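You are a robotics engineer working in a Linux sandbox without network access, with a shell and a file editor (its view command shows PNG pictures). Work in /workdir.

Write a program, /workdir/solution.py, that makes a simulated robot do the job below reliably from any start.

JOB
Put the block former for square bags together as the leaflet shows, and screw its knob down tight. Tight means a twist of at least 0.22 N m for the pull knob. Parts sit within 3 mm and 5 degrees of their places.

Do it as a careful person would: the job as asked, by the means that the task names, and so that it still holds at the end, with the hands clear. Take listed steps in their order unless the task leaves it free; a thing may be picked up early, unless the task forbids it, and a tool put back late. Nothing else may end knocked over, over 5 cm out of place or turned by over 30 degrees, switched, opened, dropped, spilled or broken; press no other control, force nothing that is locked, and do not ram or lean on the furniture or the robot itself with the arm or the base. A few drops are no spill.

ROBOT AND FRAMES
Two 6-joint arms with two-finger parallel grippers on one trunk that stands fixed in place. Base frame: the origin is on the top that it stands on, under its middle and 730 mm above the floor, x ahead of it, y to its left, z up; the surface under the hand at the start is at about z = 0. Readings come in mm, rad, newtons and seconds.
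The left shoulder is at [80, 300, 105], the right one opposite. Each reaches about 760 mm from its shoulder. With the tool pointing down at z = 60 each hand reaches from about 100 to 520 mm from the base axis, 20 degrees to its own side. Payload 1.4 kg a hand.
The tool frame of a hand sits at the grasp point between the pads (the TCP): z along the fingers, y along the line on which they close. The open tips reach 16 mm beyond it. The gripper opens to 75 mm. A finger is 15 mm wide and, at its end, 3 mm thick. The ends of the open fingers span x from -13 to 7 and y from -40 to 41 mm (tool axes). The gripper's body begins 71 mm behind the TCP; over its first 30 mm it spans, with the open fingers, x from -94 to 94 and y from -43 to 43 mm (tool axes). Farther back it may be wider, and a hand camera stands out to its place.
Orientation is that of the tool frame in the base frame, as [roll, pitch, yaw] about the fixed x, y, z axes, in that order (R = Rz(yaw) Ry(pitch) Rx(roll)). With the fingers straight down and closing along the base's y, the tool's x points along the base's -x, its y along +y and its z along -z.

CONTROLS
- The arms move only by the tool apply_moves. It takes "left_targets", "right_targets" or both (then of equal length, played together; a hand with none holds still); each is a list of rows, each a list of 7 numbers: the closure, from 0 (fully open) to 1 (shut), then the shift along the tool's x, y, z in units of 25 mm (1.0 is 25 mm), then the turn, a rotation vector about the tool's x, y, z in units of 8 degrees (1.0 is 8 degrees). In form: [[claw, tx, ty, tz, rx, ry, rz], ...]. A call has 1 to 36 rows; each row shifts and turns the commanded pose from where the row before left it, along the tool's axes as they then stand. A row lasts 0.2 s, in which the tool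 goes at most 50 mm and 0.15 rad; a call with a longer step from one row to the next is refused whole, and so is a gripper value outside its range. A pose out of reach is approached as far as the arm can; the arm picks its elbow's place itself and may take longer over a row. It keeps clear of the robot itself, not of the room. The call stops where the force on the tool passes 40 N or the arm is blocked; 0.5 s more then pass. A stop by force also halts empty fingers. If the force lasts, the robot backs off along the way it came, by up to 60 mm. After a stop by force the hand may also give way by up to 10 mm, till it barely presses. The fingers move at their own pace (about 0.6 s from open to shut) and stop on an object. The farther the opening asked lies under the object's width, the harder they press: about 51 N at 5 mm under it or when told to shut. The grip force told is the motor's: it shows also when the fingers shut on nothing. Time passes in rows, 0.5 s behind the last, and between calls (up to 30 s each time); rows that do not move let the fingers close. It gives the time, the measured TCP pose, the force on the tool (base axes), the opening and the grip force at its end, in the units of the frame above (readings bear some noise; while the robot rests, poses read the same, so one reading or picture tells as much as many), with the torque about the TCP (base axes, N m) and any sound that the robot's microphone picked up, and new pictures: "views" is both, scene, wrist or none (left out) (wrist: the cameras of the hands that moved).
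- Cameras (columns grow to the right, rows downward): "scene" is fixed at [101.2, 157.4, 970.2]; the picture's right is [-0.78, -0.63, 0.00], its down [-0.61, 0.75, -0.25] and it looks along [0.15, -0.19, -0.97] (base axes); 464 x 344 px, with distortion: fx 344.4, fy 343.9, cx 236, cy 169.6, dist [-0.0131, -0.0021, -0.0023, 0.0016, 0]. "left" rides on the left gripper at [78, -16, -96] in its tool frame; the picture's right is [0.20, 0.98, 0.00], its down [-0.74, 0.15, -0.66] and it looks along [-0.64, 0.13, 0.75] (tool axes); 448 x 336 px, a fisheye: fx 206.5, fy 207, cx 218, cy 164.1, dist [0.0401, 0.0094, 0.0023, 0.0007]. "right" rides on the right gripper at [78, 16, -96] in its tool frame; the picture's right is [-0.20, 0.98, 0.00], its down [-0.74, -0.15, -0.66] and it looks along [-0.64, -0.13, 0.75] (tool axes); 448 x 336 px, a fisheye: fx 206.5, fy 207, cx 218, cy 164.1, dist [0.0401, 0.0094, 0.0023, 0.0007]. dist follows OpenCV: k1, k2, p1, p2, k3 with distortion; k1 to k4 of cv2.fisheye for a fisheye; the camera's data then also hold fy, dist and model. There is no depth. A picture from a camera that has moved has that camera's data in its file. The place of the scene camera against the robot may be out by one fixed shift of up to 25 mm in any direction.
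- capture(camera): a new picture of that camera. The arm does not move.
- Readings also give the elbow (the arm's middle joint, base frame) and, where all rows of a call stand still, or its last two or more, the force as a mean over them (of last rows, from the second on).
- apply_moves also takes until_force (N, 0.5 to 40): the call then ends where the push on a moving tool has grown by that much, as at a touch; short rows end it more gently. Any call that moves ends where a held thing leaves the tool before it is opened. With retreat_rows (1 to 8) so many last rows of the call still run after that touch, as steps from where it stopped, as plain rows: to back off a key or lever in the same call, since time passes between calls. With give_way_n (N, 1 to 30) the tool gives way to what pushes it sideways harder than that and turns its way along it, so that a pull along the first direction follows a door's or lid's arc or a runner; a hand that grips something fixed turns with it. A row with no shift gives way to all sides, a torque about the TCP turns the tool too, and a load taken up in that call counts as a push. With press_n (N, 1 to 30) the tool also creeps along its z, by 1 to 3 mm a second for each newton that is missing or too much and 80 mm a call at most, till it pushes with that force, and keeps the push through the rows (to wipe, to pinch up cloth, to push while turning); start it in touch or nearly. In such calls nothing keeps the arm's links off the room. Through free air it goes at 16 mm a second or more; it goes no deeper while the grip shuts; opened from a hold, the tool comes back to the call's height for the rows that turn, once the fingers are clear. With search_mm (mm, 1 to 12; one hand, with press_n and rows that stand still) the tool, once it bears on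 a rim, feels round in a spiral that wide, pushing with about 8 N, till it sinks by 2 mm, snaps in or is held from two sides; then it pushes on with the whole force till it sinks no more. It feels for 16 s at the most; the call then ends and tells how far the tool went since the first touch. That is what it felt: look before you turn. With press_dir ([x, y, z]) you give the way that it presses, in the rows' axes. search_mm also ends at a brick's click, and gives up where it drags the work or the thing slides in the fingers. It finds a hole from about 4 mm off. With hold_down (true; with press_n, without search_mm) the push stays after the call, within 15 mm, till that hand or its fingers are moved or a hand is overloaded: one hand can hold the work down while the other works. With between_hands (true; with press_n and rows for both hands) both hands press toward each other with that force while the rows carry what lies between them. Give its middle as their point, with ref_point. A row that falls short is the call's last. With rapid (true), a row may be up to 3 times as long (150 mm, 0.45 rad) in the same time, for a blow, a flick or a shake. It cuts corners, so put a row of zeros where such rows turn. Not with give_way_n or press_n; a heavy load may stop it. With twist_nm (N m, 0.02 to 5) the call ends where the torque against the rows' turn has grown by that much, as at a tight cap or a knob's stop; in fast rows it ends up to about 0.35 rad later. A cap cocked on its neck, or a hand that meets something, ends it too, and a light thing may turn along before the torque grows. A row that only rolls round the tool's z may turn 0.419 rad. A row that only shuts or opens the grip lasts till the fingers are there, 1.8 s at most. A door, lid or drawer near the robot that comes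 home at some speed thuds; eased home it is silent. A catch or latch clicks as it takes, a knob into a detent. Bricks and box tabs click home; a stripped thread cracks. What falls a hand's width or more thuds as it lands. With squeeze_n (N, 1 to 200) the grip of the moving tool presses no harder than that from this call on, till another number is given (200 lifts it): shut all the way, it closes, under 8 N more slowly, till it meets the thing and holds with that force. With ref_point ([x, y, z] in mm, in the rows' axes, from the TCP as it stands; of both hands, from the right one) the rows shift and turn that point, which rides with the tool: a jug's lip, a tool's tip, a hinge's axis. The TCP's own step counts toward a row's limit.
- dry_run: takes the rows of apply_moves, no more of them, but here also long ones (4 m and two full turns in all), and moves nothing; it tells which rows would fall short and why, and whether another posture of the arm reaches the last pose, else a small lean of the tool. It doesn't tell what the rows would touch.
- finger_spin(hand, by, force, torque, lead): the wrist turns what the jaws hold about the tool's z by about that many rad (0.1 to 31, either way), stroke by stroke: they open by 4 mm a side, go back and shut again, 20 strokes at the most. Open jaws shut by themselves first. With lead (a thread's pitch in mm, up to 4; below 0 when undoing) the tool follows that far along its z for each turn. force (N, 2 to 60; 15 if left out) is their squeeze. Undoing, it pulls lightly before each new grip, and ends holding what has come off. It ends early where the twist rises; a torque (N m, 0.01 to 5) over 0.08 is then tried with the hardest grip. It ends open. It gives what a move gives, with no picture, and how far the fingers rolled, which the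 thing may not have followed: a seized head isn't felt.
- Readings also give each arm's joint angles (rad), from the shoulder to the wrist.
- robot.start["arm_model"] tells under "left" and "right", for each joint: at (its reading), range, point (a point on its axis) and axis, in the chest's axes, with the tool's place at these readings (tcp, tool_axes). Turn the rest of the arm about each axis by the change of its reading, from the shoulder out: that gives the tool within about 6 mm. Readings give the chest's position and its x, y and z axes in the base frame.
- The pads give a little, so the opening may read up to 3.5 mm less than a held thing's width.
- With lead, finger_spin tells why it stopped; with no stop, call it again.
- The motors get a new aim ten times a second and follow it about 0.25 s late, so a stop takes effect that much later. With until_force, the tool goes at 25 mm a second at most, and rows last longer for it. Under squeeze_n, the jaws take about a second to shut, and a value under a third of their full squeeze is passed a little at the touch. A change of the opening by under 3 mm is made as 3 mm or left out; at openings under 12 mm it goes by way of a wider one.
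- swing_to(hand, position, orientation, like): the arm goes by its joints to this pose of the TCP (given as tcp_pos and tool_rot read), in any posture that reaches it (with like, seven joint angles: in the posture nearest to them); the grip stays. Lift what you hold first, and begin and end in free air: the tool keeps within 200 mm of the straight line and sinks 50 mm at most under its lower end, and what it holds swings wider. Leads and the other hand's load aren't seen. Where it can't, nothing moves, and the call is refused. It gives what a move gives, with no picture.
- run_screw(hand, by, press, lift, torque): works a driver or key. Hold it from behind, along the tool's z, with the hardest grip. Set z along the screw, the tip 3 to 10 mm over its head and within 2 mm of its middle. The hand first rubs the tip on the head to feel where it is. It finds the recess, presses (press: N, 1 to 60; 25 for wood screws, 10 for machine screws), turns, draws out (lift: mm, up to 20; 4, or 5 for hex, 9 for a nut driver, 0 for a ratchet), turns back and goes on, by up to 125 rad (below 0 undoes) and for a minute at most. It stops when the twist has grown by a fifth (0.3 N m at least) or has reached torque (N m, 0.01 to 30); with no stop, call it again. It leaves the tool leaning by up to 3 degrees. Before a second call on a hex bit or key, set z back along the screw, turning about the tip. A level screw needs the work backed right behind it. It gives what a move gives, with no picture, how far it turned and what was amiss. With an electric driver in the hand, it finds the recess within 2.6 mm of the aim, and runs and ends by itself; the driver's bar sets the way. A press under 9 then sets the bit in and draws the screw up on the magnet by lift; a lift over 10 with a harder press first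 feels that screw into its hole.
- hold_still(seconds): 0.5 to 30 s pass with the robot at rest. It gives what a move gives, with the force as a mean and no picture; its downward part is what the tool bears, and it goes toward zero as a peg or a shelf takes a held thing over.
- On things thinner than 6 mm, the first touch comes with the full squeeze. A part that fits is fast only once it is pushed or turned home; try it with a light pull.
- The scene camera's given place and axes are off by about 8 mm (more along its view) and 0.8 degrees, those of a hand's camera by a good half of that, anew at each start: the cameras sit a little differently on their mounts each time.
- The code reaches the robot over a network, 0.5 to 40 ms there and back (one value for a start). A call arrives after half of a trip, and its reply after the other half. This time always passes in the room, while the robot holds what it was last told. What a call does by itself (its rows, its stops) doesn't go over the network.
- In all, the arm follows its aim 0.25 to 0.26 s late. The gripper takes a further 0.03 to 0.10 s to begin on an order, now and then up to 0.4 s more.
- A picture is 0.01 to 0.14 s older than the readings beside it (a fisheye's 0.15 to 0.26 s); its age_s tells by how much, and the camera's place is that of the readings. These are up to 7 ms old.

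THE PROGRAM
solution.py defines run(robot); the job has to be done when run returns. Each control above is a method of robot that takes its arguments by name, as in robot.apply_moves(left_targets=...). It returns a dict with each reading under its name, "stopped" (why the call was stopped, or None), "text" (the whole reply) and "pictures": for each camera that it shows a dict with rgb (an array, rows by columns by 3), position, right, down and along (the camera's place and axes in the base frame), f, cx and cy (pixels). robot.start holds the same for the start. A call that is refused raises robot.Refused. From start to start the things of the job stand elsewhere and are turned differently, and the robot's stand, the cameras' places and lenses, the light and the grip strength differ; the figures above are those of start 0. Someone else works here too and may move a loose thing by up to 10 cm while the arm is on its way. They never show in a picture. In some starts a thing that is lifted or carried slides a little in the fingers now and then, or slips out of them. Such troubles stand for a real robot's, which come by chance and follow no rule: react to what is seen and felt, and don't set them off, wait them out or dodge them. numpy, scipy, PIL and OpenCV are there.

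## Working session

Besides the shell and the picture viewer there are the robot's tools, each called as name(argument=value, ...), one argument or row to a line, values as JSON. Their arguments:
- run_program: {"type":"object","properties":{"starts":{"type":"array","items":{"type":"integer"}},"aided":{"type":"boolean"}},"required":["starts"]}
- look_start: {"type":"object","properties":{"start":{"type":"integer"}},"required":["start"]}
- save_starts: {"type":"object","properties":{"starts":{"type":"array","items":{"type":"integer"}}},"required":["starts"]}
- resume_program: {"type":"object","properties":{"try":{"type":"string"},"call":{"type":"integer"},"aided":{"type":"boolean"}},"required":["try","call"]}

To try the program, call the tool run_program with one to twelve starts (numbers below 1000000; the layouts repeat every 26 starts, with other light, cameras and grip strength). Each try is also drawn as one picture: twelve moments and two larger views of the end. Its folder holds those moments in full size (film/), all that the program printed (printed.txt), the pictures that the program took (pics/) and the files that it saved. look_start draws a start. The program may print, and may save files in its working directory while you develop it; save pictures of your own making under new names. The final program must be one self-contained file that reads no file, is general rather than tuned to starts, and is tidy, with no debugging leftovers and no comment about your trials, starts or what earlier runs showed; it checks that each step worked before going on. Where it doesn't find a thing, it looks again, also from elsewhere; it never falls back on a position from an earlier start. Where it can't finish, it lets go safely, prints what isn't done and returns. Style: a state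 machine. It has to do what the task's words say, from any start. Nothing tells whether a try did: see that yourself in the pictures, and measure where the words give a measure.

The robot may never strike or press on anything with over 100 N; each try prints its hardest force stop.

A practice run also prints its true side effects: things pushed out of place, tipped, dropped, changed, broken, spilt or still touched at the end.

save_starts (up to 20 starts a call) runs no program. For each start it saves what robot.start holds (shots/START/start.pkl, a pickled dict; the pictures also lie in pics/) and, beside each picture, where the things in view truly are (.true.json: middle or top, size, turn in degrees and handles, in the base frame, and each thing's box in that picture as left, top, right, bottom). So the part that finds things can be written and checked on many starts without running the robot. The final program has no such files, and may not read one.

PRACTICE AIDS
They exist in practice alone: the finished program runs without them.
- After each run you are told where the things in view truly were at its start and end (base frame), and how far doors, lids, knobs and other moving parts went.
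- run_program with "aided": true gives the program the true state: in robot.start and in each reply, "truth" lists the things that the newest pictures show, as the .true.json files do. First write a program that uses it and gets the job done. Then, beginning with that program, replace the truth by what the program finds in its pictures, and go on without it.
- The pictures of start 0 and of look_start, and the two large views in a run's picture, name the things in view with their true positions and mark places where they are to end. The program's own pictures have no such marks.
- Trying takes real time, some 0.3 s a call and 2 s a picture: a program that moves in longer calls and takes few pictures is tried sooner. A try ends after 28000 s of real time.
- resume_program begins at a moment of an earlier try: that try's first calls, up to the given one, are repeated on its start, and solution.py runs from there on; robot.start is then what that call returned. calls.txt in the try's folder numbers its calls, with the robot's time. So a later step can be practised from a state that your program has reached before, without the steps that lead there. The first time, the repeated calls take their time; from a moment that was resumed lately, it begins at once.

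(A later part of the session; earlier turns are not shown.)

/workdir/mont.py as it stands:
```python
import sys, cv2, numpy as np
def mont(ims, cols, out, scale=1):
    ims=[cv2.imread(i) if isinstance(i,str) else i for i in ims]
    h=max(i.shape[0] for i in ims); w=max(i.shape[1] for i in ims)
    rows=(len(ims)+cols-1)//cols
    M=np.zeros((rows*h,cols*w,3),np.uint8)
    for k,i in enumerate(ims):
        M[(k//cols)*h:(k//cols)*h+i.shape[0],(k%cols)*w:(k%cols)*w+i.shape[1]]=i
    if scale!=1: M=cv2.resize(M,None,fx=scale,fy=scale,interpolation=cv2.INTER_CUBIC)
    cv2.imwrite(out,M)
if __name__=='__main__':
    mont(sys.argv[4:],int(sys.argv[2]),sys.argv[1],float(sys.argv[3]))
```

```bash
cd /workdir && cat src/h_room.py src/i_planner.py
```

```text
# ----------------------------------------------------------------------------
# Keeping clear of things, and finding a way between them
# ----------------------------------------------------------------------------
MARGIN = 22.0
JOINT_TRAVEL = np.array([350, 400, 300, 170, 170, 110])
POST = [box((-50, -50, 0), (50, 50, 110)), box((-30, -30, 0), (30, 30, 1000))]


def leaflet_planes():
    planes = LEAFLET.planes[0].copy()
    planes[:, 3] -= 12 + 35 * np.abs(planes[:, 0])
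    return np.vstack([planes, (0, 0, 1, -LEAFLET_RIDGE[2] - 12)])


class Room:
    """What one arm has to keep clear of: convex bodies, the table and, if asked, the other arm."""

    def __init__(self, scene, arm, parts=None, extra=(), with_other=True):
        self.scene, self.arm = scene, arm
        parts = [part for part in scene.parts if part.holder is not arm] if parts is None else parts
        bodies = [planes @ inverse(part.where()) for part in parts for planes in part.shape.boxes]
        bodies += [box(each.chain.base - (50, 50, 0), each.chain.base + (50, 50, 150)) for each in scene.rig.arms]
        bodies += POST + [leaflet_planes() @ inverse(scene.leaflet)] + list(extra)
        self.planes = np.array(bodies, np.float32).transpose(1, 0, 2).reshape(-1, 4)
        self.other = arm.other.balls(arm.other.joints[None], arm.other.opening) if with_other else None

    def gaps(self, centres, radii):
        """The distance of each ball from the nearest body."""
        flat = centres.reshape(-1, 3).astype(np.float32)
        gaps = (self.planes[:, :3] @ flat.T + self.planes[:, 3:]).reshape(6, -1, len(flat)).max(0).min(0)
        gaps = np.minimum(gaps, np.where(self.scene.clutter_at(flat), flat[:, 2] - CLUTTER_HEIGHT, np.inf))
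        if self.other:
            gaps = np.minimum(gaps, (cdist(flat, self.other[0][0]) - self.other[1]).min(1) - 8)
        return gaps.reshape(centres.shape[:-1]) - radii

    def clearance(self, joints, opening, load=None):
        """For each set of joints: the gap to the nearest thing, and the height of the lowest point."""
        result = []
        for batch in np.array_split(joints, len(joints) // 300 + 1):
            centres, radii = self.arm.balls(batch, opening, load)
            heights = centres[..., 2] - radii
            gaps = np.minimum(self.gaps(centres, radii).min(1), heights[:, radii > 14].min(1))
            result.append(np.stack([gaps, heights.min(1)], 1))
        return np.vstack(result)

    def route(self, goal):
        """Postures that lead to the goal, over the parts' tops if that can be done."""
        arm = self.arm
        nodes = [arm.joints, goal]
        for tool in arm.tool(arm.joints), arm.tool(goal):
            inward = (arm.chain.base - tool[:3, 3]) * (1, 1, 0) / length((arm.chain.base - tool[:3, 3])[:2])
            nodes += [arm.eased(pose(up * UP + back * inward) @ tool) for up in (40, 90, 150, 200) for back in (0, up / 2)]
        nodes += [arm.posture(bearing, radius, height, lean) for bearing in range(-80, 101, 20)
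                  for radius, height, lean in ((200, 265, 30), (320, 265, 32), (200, 350, 45), (420, 270, 45))]
        nodes = np.array(nodes[:2] + [node for node in nodes[2:] if arm.chain.slack(node) > 0.03])
        for height, margin in ((STUD_TOP + 12, MARGIN), (50, MARGIN), (20, MARGIN / 2)):
            path = self.shortest_way(nodes, np.array([margin, height]))
            if path:
                return path
        raise Trouble(f'there is no free way for the {arm.side} arm')

    def shortest_way(self, nodes, wanted):
        """The wanted gap and height have to be kept, except close to the two ends, where less is there."""
        arm = self.arm
        ends = self.clearance(nodes[:2], arm.opening, arm.load) - (1.5, 4)
        spots = arm.chain.forward(nodes[:2])[:, :3, 3]

        def free(joints):
            away = cdist(arm.chain.forward(joints)[:, :3, 3], spots)[..., None]
            needed = np.minimum(wanted, (ends + away * (0.15, 0.45)).min(1))
            return (self.clearance(joints, arm.opening, arm.load) >= needed).all(1)

        nodes = nodes[free(nodes)]
        costs, checked = cdist(nodes * JOINT_TRAVEL, nodes * JOINT_TRAVEL) + 30, set()
        while True:
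            distances, previous = dijkstra(costs, indices=0, return_predecessors=True)
            if np.isinf(distances[1]):
                return None
            path = [1]
            while path[0]:
                path.insert(0, previous[path[0]])
            for edge in set(zip(path, path[1:])) - checked:
                if free(np.linspace(*nodes[list(edge)], int(costs[edge] / 14) + 2)).all():
                    checked.add(edge)
                else:
                    costs[edge] = costs[edge[::-1]] = np.inf
            if checked.issuperset(zip(path, path[1:])):
                return list(nodes[path[1:]])
# ----------------------------------------------------------------------------
# Choosing grasps, the place to build, and places to set a part down in between
# ----------------------------------------------------------------------------
Grasp = collections.namedtuple('Grasp', 'tool width opening cost for_seat')
Move = collections.namedtuple('Move', 'part arm grasp seat spot')
RELAY_COST, BUILDING_GAP = 10.0, 42.0
LIFT, NEAR, HOVER = 15.0, 38.0, 75.0
FORMER = Shape([prism(rectangle(-HALF_LENGTH, HALF_LENGTH, -HALF_WIDTH, HALF_WIDTH), 0, STUD_TOP)])


def low_tips(lean, cant):
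    """The height of the grasp point at which the open fingers' tips just clear the table."""
    return 2.0 + 16.4 * np.cos(lean * DEG) + 5.8 * abs(np.sin(lean * DEG)) + 33 * abs(np.sin(cant * DEG))


@functools.lru_cache(maxsize=None)
def grasps_for(kind):
    """Ways to hold an upright part, in its own frame; those that its symmetry repeats are left out."""
    options, shape = [], SHAPES[kind]
    if kind in ('core', 'filler', 'gusset'):
        outward = {'core': (0,), 'filler': (-2, 2), 'gusset': (2.5, 5)}[kind]
        for (heading, x), lean in itertools.product(zip((0, 180), outward), (-15, 0, 12, 24, 29, 35, 45, 55, 65)):
            options.append(((x, 0, 87), heading, lean, 0, 2 * HALF_WIDTH, abs(lean - 27) / 15, 20 < lean < 50))
        for heading, lean in itertools.product((90, -90)[:len(outward)], (35, 45, 55, 65)):
            y = -21 * np.sign(heading) if kind == 'gusset' else 0
            options.append(((0, y, 84), heading, lean, 0, shape.high[0] - shape.low[0], 3 + lean / 15, False))
    elif kind == 'sole':
        for heading, lean in itertools.product((0, 90), (-15, 0, 12, 25, 37, 50)):
            options.append(((0, 0, 80), heading, lean, 0, 12.0, abs(lean - 20) / 20, True))
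    elif kind == 'cover':
        for lean, x, cant in itertools.product((-15, 0, 10, 16, 22, 29, 36), (0, -40, 40), (0, -6, 6)):
            options.append(((x, 0, low_tips(lean, cant)), 0, lean, cant, 2 * HALF_WIDTH,
                            abs(lean - 18) / 12 + abs(x) / 20 + abs(cant), lean > 5 and x == cant == 0))
    else:
        for lean in (-20, 0, 14, 22, 30, 38):
            options.append(((0, 0, 25), 15, lean, 0, 37.0, abs(lean - 18) / 12, 10 < lean < 35))
    return [Grasp(aimed(spot, heading * DEG, lean * DEG) @ turn(x=cant * DEG), width, min(width + spare, FULL_OPENING),
                  cost + extra, for_seat)
            for spot, heading, lean, cant, width, cost, for_seat in options for spare, extra in ((26, 0), (13, 3))]


def grasp_costs(room, kind, frames, grasps, rise=LIFT):
    """How awkward it is to hold a part (inf: it cannot be done): by pose, turn of symmetry and grasp."""
    arm = room.arm
    frames = np.reshape(frames, (-1, 1, 4, 4)) @ alike(kind)
    tools = frames[:, :, None] @ np.array([grasp.tool for grasp in grasps])
    slack = np.minimum(arm.slack(tools), arm.slack(shift(z=rise) @ tools))
    openings, gaps = np.array([grasp.opening for grasp in grasps]), np.zeros(slack.shape)
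    for opening in set(openings):
        able = (slack > 0.04) & (openings == opening)
        if able.any():
            visited = [shift(z=rise) @ tools[able]] + [tools[able] @ shift(z=-back) for back in (0, NEAR, HOVER)]
            joints = np.nan_to_num(arm.solve(np.concatenate(visited)))
            gaps[able] = room.clearance(joints, opening)[:, 0].reshape(len(visited), -1).min(0)
    awkward = 25 * np.maximum(0.2 - slack, 0) + 0.5 * np.maximum(12 - gaps, 0)
    return np.where(gaps > 2.5, [grasp.cost for grasp in grasps] + awkward, np.inf)


class Planner:
    def __init__(self, scene):
        self.scene, self.arms = scene, scene.rig.arms
        self.site, self.shunned = None, collections.Counter()

    def rooms(self, without=None, empty=False, built=False):
        """The room of each arm, with or without the loose parts and the finished former."""
        parts = [part for part in self.scene.parts if part is not without and not part.holder and not empty]
        extra = [FORMER.boxes[0] @ inverse(self.site)] if built else []
        return [Room(self.scene, arm, parts, extra, with_other=False) for arm in self.arms]

    def pick_costs(self, part, rooms=None):
        """The cost of taking a part where it stands: by arm and grasp."""
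        grasps = grasps_for(part.kind)
        return np.array([grasp_costs(room, part.kind, part.frame, grasps)[0].min(0)
                         + [3 * self.shunned[part, room.arm, id(grasp)] for grasp in grasps]
                         for room in rooms or self.rooms(part)])

    @staticmethod
    def seat_costs(name, sites, rooms):
        """The cost of bringing a part into its seat: by site, arm and grasp."""
        seat, sites = SEATS[name], np.reshape(sites, (-1, 4, 4))
        grasps = grasps_for(seat.kind)
        usable = np.array([index for index, grasp in enumerate(grasps) if grasp.for_seat][::2])
        costs = np.full((len(sites), 2, len(grasps)), np.inf)
        for side, room in enumerate(rooms):
            found = grasp_costs(room, seat.kind, sites @ seat.place, [grasps[index] for index in usable], seat.slide + 12)
            costs[:, side, usable] = costs[:, side, usable + 1] = found.min(1)
        return costs

    @staticmethod
    def pairing(picks, seats):
        """The ways to share out parts among seats, and the cost of each way by site."""
        ways = list(itertools.permutations(range(len(picks)), len(seats)))
        totals = [sum(np.minimum((picks[index] + seat).min((1, 2)), seat.min((1, 2)) + RELAY_COST)
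                      for index, seat in zip(way, seats)) for way in ways]
        return ways, np.array(totals)

    @staticmethod
    def site_gaps(sites, part):
        """How far a part stays from the former at each site."""
        outline = carry(part.frame, part.shape.points[::6])
        return np.array([footprint_gap(FORMER, site, outline).min() for site in sites])

    def choose_site(self):
        """Where to build: both hands can work there, and few parts have to be set down on the way."""
        sites = np.array([upright(x, y, yaw * DEG) for x in range(150, 380, 25) for y in range(-100, 101, 25)
                          for yaw in range(45, 136, 15)
                          if all(230 < length((x, y, 0) - arm.chain.base) < 430 for arm in self.arms)])
        rooms = self.rooms(empty=True)
        outlines = FORMER.skeleton @ sites[:, :3, :3].transpose(0, 2, 1) + sites[:, None, :3, 3]
        gaps = rooms[0].gaps(outlines + 50 * UP, 0).min(1)
        sites, totals = sites[gaps > 45], 0.1 * np.maximum(110 - gaps[gaps > 45], 0)
        for kind in SHAPES:
            parts = self.scene.loose(kind)
            seats = [self.seat_costs(name, sites, rooms) for name in self.free_seats(kind)]
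            picks = [self.pick_costs(part, rooms) for part in parts]
            totals += self.pairing(picks, seats[:len(parts)])[1].min(0) if parts else seats[0].min((1, 2))
            for part in parts if kind != 'sole' else ():
                gaps = self.site_gaps(sites, part)
                totals += RELAY_COST * (gaps < BUILDING_GAP + 6) + 0.05 * np.maximum(80 - gaps, 0)
        if not np.isfinite(totals).any():
            raise Trouble('there is no room to build the former')
        self.site = sites[totals.argmin()]

    def in_the_way(self):
        """Loose parts that stand too near the site, or that the finished former would shut in."""
        rooms = self.rooms(empty=True, built=True)
        gaps = [(part, self.site_gaps([self.site], part)[0]) for part in self.scene.loose() if part.kind != 'sole']
        return [part for part, gap in gaps
                if gap < BUILDING_GAP or gap < 160 and np.isinf(self.pick_costs(part, rooms).min())]

    def free_spots(self, part, room):
        """Upright poses on the bare table, away from the site and from other things."""
        spots = np.array([(x, y, 0.0) for x in range(110, 520, 40) for y in range(-460, 461, 40)])
        size = length(part.shape.high[:2])
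        gaps = np.minimum(room.gaps(spots + 8 * UP, size), footprint_gap(FORMER, self.site, spots) - size - BUILDING_GAP + 15)
        around = spots[:, None] + np.array(at_height(circle(size + 10, 8), 0))
        spots = spots[(gaps > 28) & ~self.scene.clutter_at(around).any(1)]
        return np.array([upright(x, y, yaw) for x, y, _ in spots for yaw in np.arange(0, SYMMETRY[part.kind] - 0.01, 30 * DEG)])

    def relay(self, part, picks, seats):
        """A move to a free spot from which the part can go into its seat, or at least toward the middle."""
        rooms, grasps = self.rooms(part, built=True), grasps_for(part.kind)
        frames = self.free_spots(part, rooms[0])
        if not (len(frames) and np.isfinite(picks).any() and np.isfinite(seats).any()):
            return None

        def through(costs):
            choices = [(side, index) for side in (0, 1) for index in np.argsort(costs[side])[:6]
                       if np.isfinite(costs[side, index])]
            return choices, np.array([grasp_costs(rooms[side], part.kind, frames, [grasps[index]]).min((1, 2))
                                      + costs[side, index] for side, index in choices])

        (choices, first), (_, second) = through(picks), through(seats)
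        travel = cdist(frames[:, :2, 3], [part.frame[:2, 3], self.site[:2, 3]]) @ (1 / 300, 1 / 100)
        totals = first + np.minimum(second.min(0), seats.min() + 3 * RELAY_COST) + travel
        choice, spot = np.unravel_index(totals.argmin(), totals.shape)
        side, index = choices[choice]
        return Move(part, self.arms[side], grasps[index], None, frames[spot]) if np.isfinite(totals.min()) else None

    def free_seats(self, kind):
        return [name for name, seat in SEATS.items() if seat.kind == kind and name not in self.scene.seated]

    def move_aside(self, part):
        seats = [self.seat_costs(name, self.site, self.rooms(empty=True))[0] for name in self.free_seats(part.kind)]
        return self.relay(part, self.pick_costs(part), np.min(seats, 0)) if seats else None

    def next_move(self, kind):
        """The best move toward seating a part of this kind."""
        for part in self.in_the_way():
            move = self.move_aside(part)
            if move:
                return move
        parts, names = self.scene.loose(kind), self.free_seats(kind)
        picks = [self.pick_costs(part) for part in parts]
        seats = [self.seat_costs(name, self.site, self.rooms(parts[0] if kind == 'sole' else None)) for name in names]
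        ways, totals = self.pairing(picks, seats[:len(parts)])
        pairs = [(picks[index] + seat[0], parts[index], picks[index], seat[0], name)
                 for index, seat, name in zip(ways[totals.argmin()], seats, names)]
        for costs, part, pick, seat, name in sorted(pairs, key=lambda pair: pair[0].min()):
            if costs.min() < seat.min() + 1.5 * RELAY_COST:
                side, index = np.unravel_index(costs.argmin(), costs.shape)
                return Move(part, self.arms[side], grasps_for(kind)[index], name, None)
            move = self.relay(part, pick, seat)
            if move:
                return move
        for neighbour in sorted(self.scene.loose(), key=lambda other: length(other.middle() - parts[0].middle()))[1:3]:
            move = self.move_aside(neighbour)
            if move:
                return move
        raise Trouble(f'the {kind} cannot be taken')
```

```bash
cd /workdir && cat src/j_job.py devhooks.py devload.py solution.py
```

```text
# ----------------------------------------------------------------------------
# The job, as a state machine: each state does one thing, checks it and names the next
# ----------------------------------------------------------------------------
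# Postures (bearing, radius, height, lean, roll) from which the hand cameras look over the table
HIGH_VIEWS = [(-35, 230, 335, 42), (5, 230, 335, 42), (45, 230, 335, 42)]
LOW_VIEWS = [(35, 230, 280, 30), (60, 190, 190, 10, 30), (10, 200, 205, 14), (-10, 230, 280, 30),
             (-35, 200, 205, 14), (-20, 200, 190, 15, 80)]
PARKED = HIGH_VIEWS[0]
GAP = 4.0
MOST_TROUBLES = 25


class Job:
    def __init__(self, robot):
        self.rig = Rig(robot)
        self.scene = Scene(self.rig)
        self.planner = Planner(self.scene)
        self.move, self.arm, self.part = None, None, None
        self.troubles = self.misses = 0

    def run(self):
        state = self.survey
        while state:
            try:
                state = state()
            except Trouble as trouble:
                print(f'{state.__name__}: {trouble}')
                self.troubles += 1
                state = self.recover if self.troubles <= MOST_TROUBLES else None

    # Moving about
    def travel(self, arm, goal):
        arm.get_in_step()
        path = Room(self.scene, arm).route(goal)
        path[-1] = goal + arm.lead_for(goal - ([arm.joints] + path)[-2])
        arm.follow([joints for joints in path for _ in range(2)], pace=24.0 if arm.load else 30.0)

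    def park(self, arm):
        goal = arm.posture(*PARKED)
        if np.abs(goal - arm.joints).max() > 0.15:
            self.travel(arm, goal)

    def rise(self, arm):
        """Straight up from where the hand starts, before anything is known of the room."""
        tool = arm.tool()
        heights = np.linspace(15, PARKED[2] - tool[2, 3], 9)
        arm.follow([arm.eased(shift(z=height) @ tool) for height in heights] + [arm.posture(*PARKED)])

    def back_off(self, arm):
        tool = arm.tool()
        arm.follow([arm.eased(tool @ shift(z=-back)) + arm.lead.mean(0) for back in (NEAR / 2, NEAR, HOVER)], pace=16.0)

    def best_turn(self, frame, rise=LIFT):
        """Of the poses that the part's symmetry makes equal, the one that suits the chosen grasp."""
        room = Room(self.scene, self.arm, [part for part in self.scene.parts if part is not self.part], with_other=False)
        costs = grasp_costs(room, self.part.kind, frame, [self.move.grasp], rise).ravel()
        return (frame @ alike(self.part.kind))[costs.argmin()], np.isfinite(costs.min())

    # Finding the parts
    def survey(self):
        scene = self.scene
        scene.sights = [Sight(arm, self.rig.robot.start['pictures'][arm.side]) for arm in self.rig.arms]
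        for arm in self.rig.arms:
            self.rise(arm)
        for arm in self.rig.arms:
            sights = []
            for view in HIGH_VIEWS:
                arm.follow([arm.posture(*view)])
                sights.append(Sight(arm, arm.picture()))
            arm.follow([arm.posture(*PARKED)])
            if not any(scene.measure_mount(sight) for sight in sights[1:] + sights[:1]):
                print(f'the {arm.side} camera could not be checked against the fingers')
            scene.sights += sights
        scene.find_leaflet()
        for sight in scene.sights:
            scene.study(sight)
        scene.find_leaflet()
        scene.map_table()
        self.look_around(LOW_VIEWS)
        self.planner.choose_site()
        return self.plan

    def look_around(self, views):
        for arm in self.rig.arms:
            self.park(arm.other)
            for view in views:
                goal = arm.posture(*view)
                if arm.chain.slack(goal) > 0.02 and Room(self.scene, arm).clearance(goal[None], arm.opening)[0, 0] > 12:
                    self.travel(arm, goal)
                    self.scene.sights.append(self.scene.look(arm, search=True))
        self.scene.map_table()
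        self.scene.sights = []

    def plan(self):
        wanted = [seat.kind for name, seat in SEATS.items() if name not in self.scene.seated]
        if not wanted:
            return self.finish
        if not self.scene.loose(wanted[0]):
            return self.seek
        self.move = self.planner.next_move(wanted[0])
        self.arm, self.part, self.misses = self.move.arm, self.move.part, 0
        print(f'the {self.arm.side} hand takes the {self.part.kind} to ' + ('its seat' if self.move.seat else 'a free spot'))
        return self.approach

    def seek(self):
        self.look_around(HIGH_VIEWS + LOW_VIEWS)
        raise Trouble('a part had to be looked for')

    # Taking a part
    def approach(self):
        arm, part, grasp = self.arm, self.part, self.move.grasp
        self.park(arm.other)
        arm.set_opening(grasp.opening)
        part.frame = planned = self.best_turn(part.frame)[0]
        self.travel(arm, arm.eased(planned @ grasp.tool @ shift(z=-HOVER)))
        part.nearest = np.inf
        sight = self.scene.look(arm, search=True)
        if part not in self.scene.parts:
            return self.plan
        if part.sight is not sight:
            self.planner.shunned[part, arm, id(grasp)] += 1
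            raise Trouble(f'the {part.kind} is not seen where it should be')
        moved = step_between(planned, part.frame)
        as_planned = length(moved[:3]) < 20 and length(moved[3:]) < 18 * DEG and self.best_turn(part.frame)[1]
        return self.grasp if as_planned else self.plan

    def grasp(self):
        arm, part, grasp = self.arm, self.part, self.move.grasp
        self.planner.shunned[part, arm, id(grasp)] += 0.5
        arm.creep([part.frame @ grasp.tool @ shift(z=-back) for back in (NEAR + 15, NEAR)], pace=10.0)
        if self.scene.look(arm) is not part.sight:
            raise Trouble(f'the {part.kind} is no longer seen')
        goal = part.frame @ grasp.tool
        if not arm.creep([goal @ shift(z=-back) for back in (26, 15, 6, 0)], give=7.0):
            raise Trouble(f'the hand met something on its way to the {part.kind}')
        arm.set_opening(0.0)
        if not -5.0 < arm.opening - grasp.width < 4.0:
            raise Trouble(f'the jaws did not shut on the {part.kind} as they should')
        self.scene.take(part, arm)
        tool = arm.tool()
        arm.creep([shift(z=height) @ tool for height in (14, 28)], learning=0.01, pace=8.0)
        self.check_load()
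        return self.bring if self.move.seat not in (None, 'sole') else self.set_down

    def check_load(self):
        if self.scene.look(self.arm) is not self.part.sight:
            raise Trouble(f'the {self.part.kind} is not seen in the hand')

    # Setting a part down on the table
    def set_down(self):
        arm, part = self.arm, self.part
        spot = self.best_turn(self.planner.site if self.move.seat else self.move.spot)[0]
        self.travel(arm, arm.eased(shift(z=28) @ spot @ inverse(part.frame)))
        self.check_load()
        goal = spot @ inverse(part.frame)
        arm.creep([shift(z=height) @ goal for height in (16, 9, 3)], learning=0.008)
        arm.creep([shift(z=-3) @ goal], learning=0.0)
        return self.release

    def release(self):
        arm, part, name = self.arm, self.part, self.move.seat
        arm.relax()
        arm.set_opening(self.move.grasp.opening)
        self.scene.let_go(arm, name)
        if name:
            part.frame = most_like(part.kind, part.frame, self.planner.site @ SEATS[name].place)
            self.scene.jostle(3.0, 2.0)
        self.back_off(arm)
        if self.scene.look(arm) is not part.sight:
            raise Trouble(f'the {part.kind} is not seen where it was put')
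        if name:
            self.planner.site = self.scene.seated['sole'].frame
        return self.plan

    # Fitting a part into its seat
    def seat_frame(self):
        seat = SEATS[self.move.seat]
        return self.scene.seated[seat.anchor].frame @ inverse(SEATS[seat.anchor].place) @ seat.place @ self.seat_turn

    def over_seat(self, height, along=0.0, aside=0.0):
        """The tool pose that holds the part this far from its seat."""
        return self.seat_frame() @ shift(along, aside, height) @ inverse(self.part.frame)

    def bring(self):
        arm, seat = self.arm, SEATS[self.move.seat]
        self.seat_turn = np.eye(4)
        frame = self.seat_frame()
        self.seat_turn = inverse(frame) @ self.best_turn(frame, seat.slide + 12)[0]
        room = Room(self.scene, arm)

        def ease(aside):
            joints = arm.solve(self.over_seat(seat.slide + 12, aside=aside))
            return min(arm.chain.slack(joints), 0.15) + min(room.clearance(joints[None], arm.opening, self.part)[0, 0], 15) / 100

        aside = max((60.0, -60.0), key=ease)
        self.scene.jostle(1.5, 1.0)
        for height in (seat.slide + 30, seat.slide + 12):
            self.travel(arm, arm.eased(self.over_seat(height, aside=aside)))
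            self.check_load()
        return self.align

    def align(self):
        arm, seat = self.arm, SEATS[self.move.seat]
        outward = 1.3 * (seat.kind in ('filler', 'gusset'))
        arm.creep([self.over_seat(seat.slide + 14, outward)], pace=14.0)
        for _ in range(6):
            arm.settle(self.over_seat(seat.slide + GAP, outward), 0.5, self.part.frame[:3, 3])
            self.check_load()
            if arm.miss(self.over_seat(seat.slide + GAP, outward), self.part.frame[:3, 3]) < 0.8:
                break
        return self.insert

    def insert(self):
        arm, seat, foot = self.arm, SEATS[self.move.seat], self.part.frame[:3, 3]
        outward = 1.3 * (seat.kind in ('filler', 'gusset'))
        entry = seat.slide - np.array([2, 7, 12, 18])
        heights = [*entry[entry > 5], *np.arange(entry[-1] - 13, 8, -13.0), 3, -2, -7]
        poses = [self.over_seat(height, outward * np.interp(seat.slide - height, (8, 40), (1, -0.5))) for height in heights]
        lead = arm.lead.copy()
        arm.creep(poses[:4], foot, 4.0, 0.001, 2.0) and arm.creep(poses[4:], foot, 5.0, 0.002)
        arm.lead[:] = lead
        left = self.part.where()[2, 3] - seat.place[2, 3]
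        print(f'the {seat.kind} stopped {left:.1f} mm over its seat')
        if seat.kind == 'knob':
            return None
        if left > seat.slide - 14:
            self.misses += 1
            arm.creep([self.over_seat(seat.slide + 14)])
            self.scene.jostle(3.0, 2.0)
            if self.misses > 3:
                raise Trouble(f'the {seat.kind} does not go in')
            return self.bring
        return self.release

    def recover(self):
        return None

    def finish(self):
        return None


def run(robot):
    Job(robot).run()
import os,builtins
_T0=time.time();_LAY=pickle.load(open('/workdir/tmp/layouts.pkl','rb'))
DEV=dict(n=0,truth=None,t=0,calls=0,save=True,verbose=True)
def say(*a):print('[%d t%.0f]'%(DEV['calls'],DEV['t']),*a,flush=True)
_call=Rig.call
def call(self,control,**k):
    r=_call(self,control,**k);DEV['calls']+=1;DEV['t']=r['t'];DEV['last']=r
    if r.get('pictures') and r.get('truth') is not None:DEV['truth']=r['truth']
    if r['stopped'] or r.get('sound') or r.get('sounds') or 'heard' in r['text'] or 'sound' in r['text']:say('REPLY',control,r['stopped'],[l for l in r['text'].split('\n') if 'sound' in l or 'heard' in l or 'stop' in l])
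    return r
Rig.call=call
_follow=Scene.follow;_locate=Sight.locate
def locate(self,*a,**k):
    m=_locate(self,*a,**k);DEV['m']=m;return m
Sight.locate=locate
def follow(self,sight,part,cs):
    DEV['m']=None;_follow(self,sight,part,cs);m=DEV['m']
    if m is not None and (part.holder or part.seat or m.range<260):DEV.setdefault('log',[]).append('%s%s%s s%.2f c%.2f u%.0f'%(part.kind[:3],'*' if part.holder else '=' if part.seat else '','' if part.sight is sight else ' FAIL',m.support,m.colour,m.surprise))
Scene.follow=follow
_look=Scene.look;_pic=Arm.picture
def picture(self):
    p=_pic(self);DEV['pic']=p;return p
Arm.picture=picture
def draw(scene,s,rgb):
    im=cv2.resize(np.ascontiguousarray(rgb[...,::-1]),None,fx=2,fy=2,interpolation=cv2.INTER_CUBIC)
    im=np.clip(im*min(2.5,140/max(np.median(im),1)),0,255).astype(np.uint8)
    for p in scene.parts:
        v=EdgeView(s,p.shape,s.frame_of(p),scene.bodies(s,p)+[s.own_hand()])
        for x in v.pixels:cv2.circle(im,tuple(int(round((c*2+.5)*4)) for c in x),4,(0,255,0) if p.sight is s else (0,0,255),-1,cv2.LINE_AA,2)
    return im
def look(self,arm,search=False):
    DEV['log']=[];s=_look(self,arm,search);DEV['n']+=1
    if DEV['save']:cv2.imwrite('dbg_%03d.jpg'%DEV['n'],draw(self,s,DEV['pic']['rgb']),[cv2.IMWRITE_JPEG_QUALITY,85])
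    extra=''
    if DEV.get('dump',True):pickle.dump(dict(pic=DEV['pic'],cast=arm.cast,opening=arm.opening,mount=arm.mount(),camera=s.camera(),parts=[(p.kind,s.frame_of(p),p.holder is arm,p.seat,p.sight is s) for p in self.parts],truth=DEV['truth']),open('look_%03d.pkl'%DEV['n'],'wb'))
    if arm.load is not None and DEV['truth'] and JOB.move.seat not in(None,'sole'):
        an=self.seated[SEATS[JOB.move.seat].anchor]
        def tr(p):
            c=[t for t in DEV['truth'] if NM.get(t['name'])==p.kind]
            return min(c,key=lambda t:length(p.middle()-t['centre'])) if c else None
        a,b=tr(an),tr(arm.load)
        if a and b and length((arm.load.middle()-an.middle())[:2])<130:
            Rm=an.frame[:3,:3].T;dy=a['yaw']*DEG-yaw_of(an.frame);Rt=Rm@rotation((0,0,-wrap(dy,SYMMETRY[an.kind])))
            extra='est %s yaw %.1f | true %s yaw %.0f tilt %s'%((Rm@(arm.load.middle()-an.middle())).round(1),wrap(yaw_of(arm.load.where())-yaw_of(an.frame),np.pi)/DEG,(Rt@(np.array(b['centre'])-a['centre'])).round(1),(b['yaw']-a['yaw']+90)%180-90,b['tilt'])
    if DEV['verbose']:say('look',DEV['n'],arm.side[0],', '.join(DEV['log']),extra)
    return s
Scene.look=look
_settle=Arm.settle
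def settle(self,goal,tol,point):
    DEV['gl']=[];DEV['point']=point;_settle(self,goal,tol,point)
    if DEV['verbose']:say('  settle miss %.1f'%self.miss(goal,point),' '.join('%g,%g,%g'%tuple(g) for g in DEV['gl']))
Arm.settle=settle
_creep=Arm.creep;_glide=Arm.glide
def glide(self,goal,*a,**k):
    _glide(self,goal,*a,**k);p=DEV.get('point',np.zeros(3));DEV.setdefault('gl',[]).append((carry(self.tool(),p)-carry(self.tool(goal),p)).round(1).tolist())
Arm.glide=glide
def creep(self,poses,point=np.zeros(3),*a,**k):
    DEV['gl']=[];DEV['point']=point;r=_creep(self,poses,point,*a,**k)
    if DEV['verbose']:say('  creep',r,len(poses),' '.join('%g,%g,%g'%tuple(g) for g in DEV['gl']))
    return r
Arm.creep=creep
_send=Arm.send;JL=[]
def send(self,rows,**k):
    b=self.joints;r=_send(self,rows,**k);JL.append(dict(side=self.side,before=b,after=self.joints,cmd=self.chain.solve(self.command),rows=len(rows),load=self.load and self.load.kind,tau=self.chain.gravity(self.joints),call=DEV['calls'],force=r[self.side+'_force'],moment=r[self.side+'_moment']));return r
Arm.send=send
def run(robot):
    global JOB
    JOB=Job(robot)
    try:JOB.run()
    finally:pickle.dump(JL,open('joints.pkl','wb'))
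    say('real %.0f s'%(time.time()-_T0));print(' '*2000)
import glob,pickle,sys,time
sys.path.insert(0,'/workdir')
for _f in sorted(glob.glob('/workdir/src/*.py')):exec(compile(open(_f).read(),_f,'exec'))
np.set_printoptions(linewidth=200,suppress=True,precision=2)
NM={'former sole':'sole','core block':'core','filler block':'filler','gusset block':'gusset','cover plate':'cover','pull knob':'knob'}
from mont import mont
PAL=dict(table=(160,90,30),sole=(255,255,255),core=(90,190,255),filler=(30,30,200),gusset=(0,200,0),cover=(0,255,255),knob=(255,0,255))
def classim(p):return sum(v[...,None]*np.float32(PAL[k]) for k,v in p.shares.items()).astype(np.uint8)
exec(open('/workdir/devload.py').read())
exec(open('/workdir/devhooks.py').read())
```

```bash
cd /workdir && ls runs | tail -8 && grep -v '^\s*$' runs/015_start2/printed.txt | cut -c1-230
```

```text
012_start7
012_start8
013_start0
014_start0
014_start2
015_start0
015_start10
015_start2
[19 t42] look 1 l  
[21 t47] look 2 l sol s0.87 c0.97 u3 
[23 t52] look 3 l gus s0.83 c0.98 u2 
[25 t56] look 4 l  
[27 t60] look 5 l  
[31 t68] look 6 r  
[33 t72] look 7 r  
[35 t77] look 8 r gus s0.85 c0.97 u1 
[37 t81] look 9 r  
[39 t85] look 10 r  
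the left hand takes the sole to its seat
[43 t97] look 11 l sol s0.78 c0.98 u4 
[45 t100]   creep True 2 0.3,-2.2,1 -0.5,0.2,-1.7
[46 t101] look 12 l sol s0.76 c0.96 u2, gus s0.83 c0.99 u2 
[50 t106]   creep True 4 0.3,-0.5,1.2 -0.5,0.1,0.6 1.1,0.3,0.5 -0.1,0.4,-0.4
[53 t110]   creep True 2 -4.9,6.3,-7.2 -2.1,1.7,-3.1
[54 t110] look 13 l sol* s0.76 c0.98 u0, gus s0.82 c0.99 u5 
[56 t115] look 14 l sol* s0.79 c0.97 u0, fil s0.85 c0.94 u2 
[59 t118]   creep True 3 -4.1,4.8,-8.4 -0.6,0.5,-1.8 -0.9,0.7,-2.1
[60 t120]   creep True 1 1.1,-2.7,2.5
[64 t124] look 15 l sol= s0.75 c0.97 u2 
the left hand takes the core to its seat
[67 t131] look 16 l gus s0.93 c0.99 u2, cor s0.88 c0.93 u1, fil s0.85 c0.95 u3 
[69 t135]   creep True 2 -0.5,0.8,1.8 -0.6,1,-2.5
[70 t136] look 17 l gus s0.94 c0.98 u1, cor s0.88 c0.93 u1, fil s0.85 c0.95 u0 
[74 t140]   creep True 4 0.7,0.5,1.5 -0,0.2,-0.2 0.8,-0.1,-0.5 -1.8,-0.1,-0.2
[77 t144]   creep True 2 -3.7,0.9,-4.8 -0.2,-0.3,-0.2
[78 t145] look 18 l cor* s0.88 c0.93 u1, fil s0.77 c0.96 u3 
[80 t151] look 19 l cor* s0.87 c0.92 u0, sol= s0.87 c0.93 u2 est [  0.4 -62.8 144.6] yaw 1.2 | true [ -0.2 -62.3 142. ] yaw 1 tilt 0
[82 t153] look 20 l cor* s0.86 c0.91 u0, sol= s0.87 c0.93 u0 est [  2.5 -60.2 123.1] yaw 0.5 | true [  1.6 -59.8 121. ] yaw 0 tilt 1
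[83 t155]   creep True 1 -1.3,2.2,0.2
[85 t160]   settle miss 0.3 -1.4,1.3,-1.2 0,-0.1,0.5
[86 t160] look 21 l cor* s0.86 c0.90 u0, sol= s0.85 c0.92 u1 est [ -0.    0.7 117.4] yaw -0.3 | true [ -0.9   0.3 115. ] yaw 0 tilt 0
[90 t166]   creep True 4 -0.5,-0.7,-0.1 -0.3,-0.7,-0.2 -0.8,0.4,-0.6 -0.6,0.4,-0.4
[100 t179]   creep False 10 -0.7,0.3,0.3 -0.3,0.6,-0.9 -0.1,0.3,-0 0.4,0.6,-0.8 0.2,0.2,-0.4 0.6,-0.3,0.6 0.7,-0.4,0.6 0.3,0.1,-1.3 0.3,-0,3.8 0.1,-0.3,8.4
the core stopped 1.4 mm over its seat
[104 t184] look 22 l cor= s0.86 c0.94 u2, sol= s0.74 c0.84 u1 
the left hand takes the filler to its seat
[107 t189] look 23 l fil s0.89 c0.97 u2, cor= s0.82 c0.88 u0, sol= s0.67 c0.80 u1 
[109 t193]   creep True 2 -0.3,0.6,0.9 -0.9,-2.1,1.1
[110 t194] look 24 l fil s0.88 c0.97 u3, cor= s0.82 c0.87 u0, sol= s0.71 c0.77 u1 
[114 t199]   creep True 4 0.3,0.4,0.5 -0.3,-0.3,-0.1 0.9,0.3,-0.2 -0.9,-1,-0
[117 t204]   creep True 2 -0.8,0.1,-2.3 0.2,-0.3,-2.1
[118 t204] look 25 l fil* s0.81 c0.95 u1, cor= s0.75 c0.86 u2, sol= s0.72 c0.68 u1 
[120 t210] look 26 l fil* s0.78 c0.95 u0, cor= s0.86 c0.92 u0, sol= s0.71 c0.76 u2 est [ 37.4  61.3 133. ] yaw 1.2 | true [ 36.8  60.2 132. ] yaw 1 tilt 1
[122 t213] look 27 l fil* s0.78 c0.95 u0, cor= s0.85 c0.92 u2, sol= s0.64 c0.81 u1 est [ 37.5  61.9 114.7] yaw 0.0 | true [ 37.1  61.2 114. ] yaw 0 tilt 0
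[123 t215]   creep True 1 0.4,0.7,-2.6
[125 t219]   settle miss 0.2 0,1.5,3 0,-0,-0.3
[126 t220] look 28 l fil* s0.75 c0.95 u0, cor= s0.85 c0.91 u2, sol= s0.81 c0.78 u0 est [ 36.4   0.6 104. ] yaw -0.3 | true [ 35.3   0.3 103.1] yaw -1 tilt 0
[128 t225]   settle miss 0.4 0.1,-0.4,-1.2 -0.4,0,0.7
[129 t225] look 29 l fil* s0.76 c0.95 u0, cor= s0.85 c0.92 u16, sol= s0.78 c0.79 u2 est [ 37.1  -0.5 104.7] yaw -0.3 | true [ 35.7  -1.9 104.1] yaw 0 tilt 0
[131 t230]   settle miss 0.6 -0.1,-0.8,0.6 0.2,0.6,0.1
[132 t230] look 30 l fil* s0.75 c0.95 u0, cor= s0.84 c0.90 u0, sol= s0.80 c0.73 u0 est [ 36.8   0.1 104.1] yaw 0.3 | true [ 36.   -1.  103.1] yaw 0 tilt 0
[136 t236]   creep True 4 0.3,-0.4,-0.3 -0.2,-0,-0.5 -0,0.6,-1 0.3,0.6,0.2
[144 t247]   creep False 8 -1.2,-0.1,0.6 -1.1,0.5,-1.1 -1,0.2,-0.8 0.5,0.3,-1.9 -0.3,-0.6,0.2 -0.3,-0.1,1 -0.3,-0.1,3.1 -0.1,-0.3,7.7
the filler stopped 0.9 mm over its seat
[148 t252] look 31 l fil= s0.82 c0.96 u1, cor= s0.88 c0.85 u2, sol= s0.75 c0.58 u2 
the left hand takes the filler to its seat
[151 t257] look 32 l fil s0.90 c0.96 u9, cor= s0.90 c0.85 u4, sol= FAIL s0.36 c0.68 u1, fil= s0.89 c0.86 u1 
[153 t260]   creep True 2 1.1,0.6,1.5 0.9,0.5,-1.5
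[154 t261] look 33 l fil s0.90 c0.97 u4, cor= s0.83 c0.85 u1, sol= s0.58 c0.66 u3 
[158 t266]   creep True 4 0.7,-0.2,0.7 -1.3,0.1,0.6 0.2,0.1,1 -1.7,-0.4,0.4
[161 t270]   creep True 2 -0.7,-0.1,-2.4 -0.9,-0.3,-1.5
[162 t271] look 34 l fil* s0.87 c0.95 u0, cor= s0.80 c0.81 u1, sol= s0.62 c0.68 u2 
[164 t276] look 35 l fil* s0.91 c0.95 u0, cor= s0.93 c0.94 u0 est [-36.  -63.4 124.6] yaw 0.4 | true [-36.2 -63.3 123.9] yaw 1 tilt 1
[166 t279] look 36 l fil* s0.88 c0.95 u0, cor= s0.94 c0.93 u2, sol= FAIL s0.87 c-0.06 u2 est [-33.8 -59.4 108.9] yaw 0.1 | true [-32.8 -59.1 107.9] yaw 1 tilt 1
[167 t281]   creep True 1 -0.4,-0.3,-0.1
[170 t287]   settle miss 0.5 0.4,0.9,0.4 -0.9,-0.2,-1.4 -0.1,0.5,-0.3
[171 t288] look 37 l fil* s0.89 c0.93 u0, cor= s0.95 c0.92 u0 est [-36.5   0.1 103.4] yaw 0.2 | true [-36.5   0.6 102. ] yaw 0 tilt 0
[175 t294]   creep True 4 0.1,-0.3,-0.8 -0.8,0.8,-2.7 -0.3,0.1,1.1 0.3,-0.1,1.6
[183 t305]   creep False 8 0.5,-0.2,1.4 0.9,-0.8,2.1 0.6,-0.6,1.2 0.8,-0.8,0.7 1.1,-0.5,-0.1 0.2,-0.9,-0.8 0.1,-1.1,2.6 0.3,-1.3,7.7
the filler stopped 1.2 mm over its seat
[187 t310] look 38 l fil= s0.84 c0.96 u1, cor= s0.92 c0.86 u0, sol= FAIL s0.67 c-32.32 u4, fil= s0.86 c0.82 u2 
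the right hand takes the gusset to its seat
[191 t321] look 39 r gus s0.86 c0.99 u2, fil= s0.88 c0.90 u2, cor= s0.91 c0.80 u0, sol= FAIL s0.48 c0.16 u0, fil= s0.92 c0.63 u0 
[193 t324]   creep True 2 2.3,-0.7,1.8 0.8,0,0.9
[194 t325] look 40 r gus s0.85 c0.99 u2, fil= s0.88 c0.81 u0, cor= s0.91 c0.79 u0, sol= FAIL s0.57 c0.23 u0, fil= s0.94 c0.68 u0 
[198 t330]   creep True 4 0.4,-1,0.3 -0.5,1.2,0.3 -0,-0,-1.1 0.4,-0,0.3
[201 t334]   creep True 2 -0.6,-1,-1.7 0.9,-0.7,1.2
[202 t334] look 41 r gus* s0.80 c0.94 u2, fil= s0.86 c0.92 u1, cor= s0.87 c0.77 u0, sol= FAIL s0.66 c0.20 u1, fil= s0.90 c0.56 u0 
[204 t341] look 42 r gus* s0.71 c0.94 u0, fil= s0.86 c0.92 u1, cor= s0.93 c0.81 u2, sol= s0.68 c0.47 u1, fil= s0.93 c0.61 u0 est [ 20.6 -58.6 128.5] yaw 0.3 | true [ 20.3 -57.5 126.9] yaw 1 tilt 0
[206 t344] look 43 r gus* s0.73 c0.95 u0, fil= s0.84 c0.92 u8, cor= s0.94 c0.80 u4, sol= s0.68 c0.42 u1, fil= s0.93 c0.62 u0 est [ 20.8 -60.5 108.4] yaw 0.5 | true [ 19.3 -60.3 107. ] yaw 1 tilt 1
[207 t346]   creep True 1 1.3,-1.1,-0.3
[212 t356]   settle miss 0.6 1,0.2,-1.6 0.8,-0.5,-1.8 1,-1.4,-1.3 0.8,1,0.2 -0.4,-0.4,-0.3
[213 t357] look 44 r gus* s0.74 c0.95 u0, fil= s0.87 c0.93 u4, sol= FAIL s0.52 c0.68 u0 est [ 24.    0.8 103.4] yaw -0.1 | true [ 23.5   1.2 101. ] yaw 0 tilt 0
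[215 t362]   settle miss 0.4 -0.5,-0.1,-0 -0.4,-0.1,-0.5
[216 t362] look 45 r gus* s0.75 c0.95 u0, fil= s0.85 c0.93 u0, sol= s0.55 c0.60 u0 est [ 22.5   0.1 103.6] yaw -0.0 | true [ 22.2   0.6 102. ] yaw 0 tilt 0
[220 t368]   creep True 4 0.1,-0,0.3 -0.3,-0.7,1.9 0.2,-0.8,0.2 0.7,-0.8,-0.1
[228 t379]   creep False 8 0.8,-2.3,-0.3 0.5,-0.9,0.7 -0.1,-1.3,-2.1 0.1,-1.7,-1.6 0.1,-1.6,0.5 -0.1,-1.2,1.8 -0.5,-1.2,2.7 -0.3,-1.3,7.5
the gusset stopped 0.6 mm over its seat
[232 t384] look 46 r gus= s0.83 c0.98 u2, fil= s0.78 c0.58 u1, cor= s0.93 c0.87 u3, sol= FAIL s0.67 c-0.19 u1, fil= s0.93 c0.53 u0 
the left hand takes the gusset to its seat
[236 t394] look 47 l gus s0.82 c0.99 u2, fil= s0.90 c0.97 u3 
[238 t398]   creep True 2 0.2,-0,-2.3 -0.1,-0.7,-1.2
[239 t398] look 48 l gus s0.84 c0.99 u0 
[243 t403]   creep True 4 0.3,0.1,1.2 -0.2,-0.3,-0 -0.4,0.5,-0.2 -0.3,1.3,0.1
[246 t408]   creep True 2 -1.6,-0.6,-0.8 0.9,0.2,-0.6
[247 t408] look 49 l gus* s0.74 c0.96 u3 
[249 t414] look 50 l gus* s0.74 c0.96 u0, fil= s0.79 c0.93 u0, cor= s0.82 c0.87 u1, sol= s0.72 c0.87 u2, fil= s0.77 c0.68 u1, gus= s0.92 c0.86 u1 est [ 20.5 -60.5 132.5] yaw -0.3 | true [ 19.9 -60.9 130.9] yaw 1 tilt 1
[251 t416] look 51 l gus* s0.76 c0.96 u0, fil= s0.77 c0.93 u3, cor= s0.79 c0.86 u2, sol= s0.69 c0.90 u0, fil= s0.83 c0.63 u1, gus= s0.93 c0.81 u1 est [ 22.  -59.4 112.2] yaw -0.2 | true [ 21.4 -59.3 110.9] yaw 1 tilt 0
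[252 t419]   creep True 1 0.3,0.8,-0.3
[253 t421]   settle miss 0.3 -0.3,-0.2,0.1
[254 t422] look 52 l gus* s0.77 c0.96 u0, fil= s0.83 c0.91 u1, sol= s0.71 c0.79 u2 est [ 22.9  -0.  104.3] yaw -0.1 | true [ 21.8   0.2 103.1] yaw 1 tilt 0
[258 t428]   creep True 4 -0.4,-0.9,-0.2 -0.1,-0.3,-0.5 -0.3,-0.3,0.3 -0.6,-0.1,-0.9
[265 t437]   creep False 8 -0.8,0.1,0.1 0.1,0.8,-0.3 0.1,0.1,-0.7 -0.1,0.6,0 0.4,0.3,-1.2 0.7,0.2,1.3 -0,-0.3,5.4
the gusset stopped 3.4 mm over its seat
[269 t442] look 53 l gus= s0.78 c0.98 u2, fil= s0.79 c0.69 u1, cor= s0.92 c0.86 u0, sol= FAIL s0.59 c-0.22 u0, fil= s0.81 c0.59 u0, gus= s0.88 c0.79 u1 
the right hand takes the cover to its seat
[273 t452] look 54 r cov s0.96 c0.98 u6, gus= s0.77 c0.98 u1, fil= FAIL s0.90 c0.06 u1, cor= s0.92 c0.64 u1, sol= FAIL s0.74 c-0.64 u3, fil= FAIL s0.81 c-0.14 u0, gus= FAIL s0.84 c-0.46 u0 
[275 t455]   creep True 2 -0.9,-2.4,0.5 -0.5,1.3,0.1
[276 t456] look 55 r cov s0.79 c0.95 u2, gus= s0.80 c0.98 u1, fil= FAIL s0.89 c-0.05 u1, cor= s0.87 c0.64 u0, sol= FAIL s0.66 c-0.82 u1, fil= FAIL s0.61 c-0.00 u3, gus= FAIL s0.92 c-0.56 u0 
[280 t461]   creep True 4 0.4,-0.5,1.2 -1.2,0.3,-1.3 0.6,0.9,1 0.6,-1.1,0.6
[283 t466]   creep True 2 -0.8,-0.6,-1.9 0.4,-0.5,-0.8
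[284 t466] look 56 r cov* s0.95 c0.98 u4, gus= s0.83 c0.98 u5, fil= FAIL s0.90 c-0.16 u1, cor= s0.90 c0.62 u0, sol= FAIL s0.70 c-0.75 u1, fil= FAIL s0.87 c-0.04 u7, gus= FAIL s0.90 c-1.06 u0 
/workdir/src/g_scene.py:191: RuntimeWarning: invalid value encountered in cast
  cells = np.round((points[..., :2] - TABLE_CELLS[0, 0, :2]) / 10).astype(int)
[286 t474] look 57 r cov* s0.95 c0.96 u0, gus= s0.85 c0.98 u1, fil= s0.91 c0.73 u1, cor= s0.92 c0.79 u1, sol= FAIL s0.85 c0.12 u1, fil= s0.87 c0.80 u0, gus= s0.95 c0.89 u0 est [ -0.7  60.  109.1] yaw 0.3 | true [ -0.7  59.4 109.2]
[288 t476] look 58 r cov* s0.95 c0.96 u0, gus= s0.82 c0.98 u2, fil= s0.91 c0.74 u0, cor= s0.94 c0.76 u0, sol= FAIL s0.81 c0.15 u2, fil= s0.90 c0.81 u0, gus= s0.96 c0.84 u0 est [-1.3 58.5 88.6] yaw -0.2 | true [-1.2 57.6 88.2] yaw 
[289 t479]   creep True 1 0.9,-0.9,2
[293 t487]   settle miss 0.5 1.2,-1.2,-4.6 0.5,-0.6,1.3 -0.9,0.8,0 -0.3,-0.5,0.1
[294 t488] look 59 r cov* s0.96 c0.96 u0, gus= s0.77 c0.95 u2 est [-0.4 -0.1 81.8] yaw -0.0 | true [-0.1 -0.3 82. ] yaw 0 tilt 0
[298 t495]   creep True 4 1,1,0 0.1,-0.5,0.5 0.8,0.7,2 -0.1,-0.8,0.2
[300 t497]   creep False 2 -0.1,-0.8,2.2 0,-0.7,6.4
the cover stopped 0.2 mm over its seat
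[304 t502] look 60 r cov= s0.97 c0.99 u0, gus= s0.70 c0.95 u0 
the left hand takes the knob to its seat
[308 t514] look 61 l kno FAIL s0.03 c-1.00 u0 
the left hand takes the knob to its seat
[311 t520] look 62 l kno s0.86 c0.80 u2, gus= s0.72 c0.98 u1, fil= s0.78 c0.65 u0, cov= s0.77 c0.86 u1, cor= s0.82 c0.88 u0, sol= FAIL s0.65 c-0.32 u0, fil= s0.82 c0.68 u1, gus= s0.95 c0.87 u0 
[313 t523]   creep True 2 0.6,0.2,-3.4 0.8,0,0.4
[314 t524] look 63 l kno s0.71 c0.82 u2, cov= s0.97 c0.95 u0, cor= s0.77 c0.87 u1, sol= FAIL s0.39 c-0.13 u0, fil= s0.81 c0.73 u1, gus= s0.95 c0.88 u0 
[318 t529]   creep True 4 1.3,-1.3,4.3 0.6,0.6,2.3 -0.5,-0.4,0.6 1.2,0.7,1.1
[321 t533]   creep True 2 -0.9,-0.2,-3.9 0.5,0.3,-1.7
[322 t534] look 64 l kno* s0.62 c0.77 u1, cov= s0.97 c0.94 u0, cor= s0.74 c0.82 u0, sol= FAIL s0.48 c-0.09 u0, fil= s0.78 c0.78 u0, gus= s0.95 c0.88 u0 
[324 t540] look 65 l kno* s0.79 c0.82 u0, cov= s0.95 c0.98 u2, gus= s0.84 c0.76 u1, cor= s0.93 c0.82 u1, gus= s0.92 c0.97 u0 est [ 49.3 -27.8  68.2] yaw 59.6 | true [ 49.  -27.7  67.1] yaw -75 tilt 3
[326 t542] look 66 l kno* s0.77 c0.68 u2, cov= s0.96 c0.98 u6, gus= s0.84 c0.91 u0, fil= s0.93 c0.76 u2, cor= s0.92 c0.90 u0, fil= s0.89 c0.84 u1, gus= s0.92 c0.85 u1 est [ 51.7 -27.5  47.9] yaw 59.3 | true [ 51.2 -27.2  47. ] yaw
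[327 t545]   creep True 1 -3.1,-0.9,-0.2
[330 t551]   settle miss 0.5 -0.7,-0.8,3.7 -0.5,0.9,-1.6 0.4,-0.2,0.9
[331 t551] look 67 l kno* s0.77 c0.65 u1, cov= s0.89 c0.98 u2, fil= s0.92 c0.84 u2, gus= s0.92 c0.93 u0, cor= s0.93 c0.89 u1, fil= s0.91 c0.83 u1, gus= s0.94 c0.89 u2 est [ 0.4 -0.8 38.2] yaw 59.2 | true [ 0.6 -1.3 37. ] yaw -74 t
[333 t555]   creep False 4 1.1,-0,1.4 1.3,0.4,5.2
the knob stopped 8.4 mm over its seat
[333 t555] real 591 s
```

```bash
cd /workdir && ls runs/015_start2 | head -20; ls runs/015_start2/film; ls runs/*.png | tail -3; cat start0/pics/000_scene.true.json 2>/dev/null | head -c 1500
```

```text
calls.txt
dbg_001.jpg
dbg_002.jpg
dbg_003.jpg
dbg_004.jpg
dbg_005.jpg
dbg_006.jpg
dbg_007.jpg
dbg_008.jpg
dbg_009.jpg
dbg_010.jpg
dbg_011.jpg
dbg_012.jpg
dbg_013.jpg
dbg_014.jpg
dbg_015.jpg
dbg_016.jpg
dbg_017.jpg
dbg_018.jpg
dbg_019.jpg
00_0s.png
01_26s.png
02_59s.png
03_91s.png
04_114s.png
05_150s.png
06_199s.png
07_248s.png
08_306s.png
09_379s.png
10_473s.png
11_555s.pngls: cannot access 'runs/*.png': No such file or directory
```

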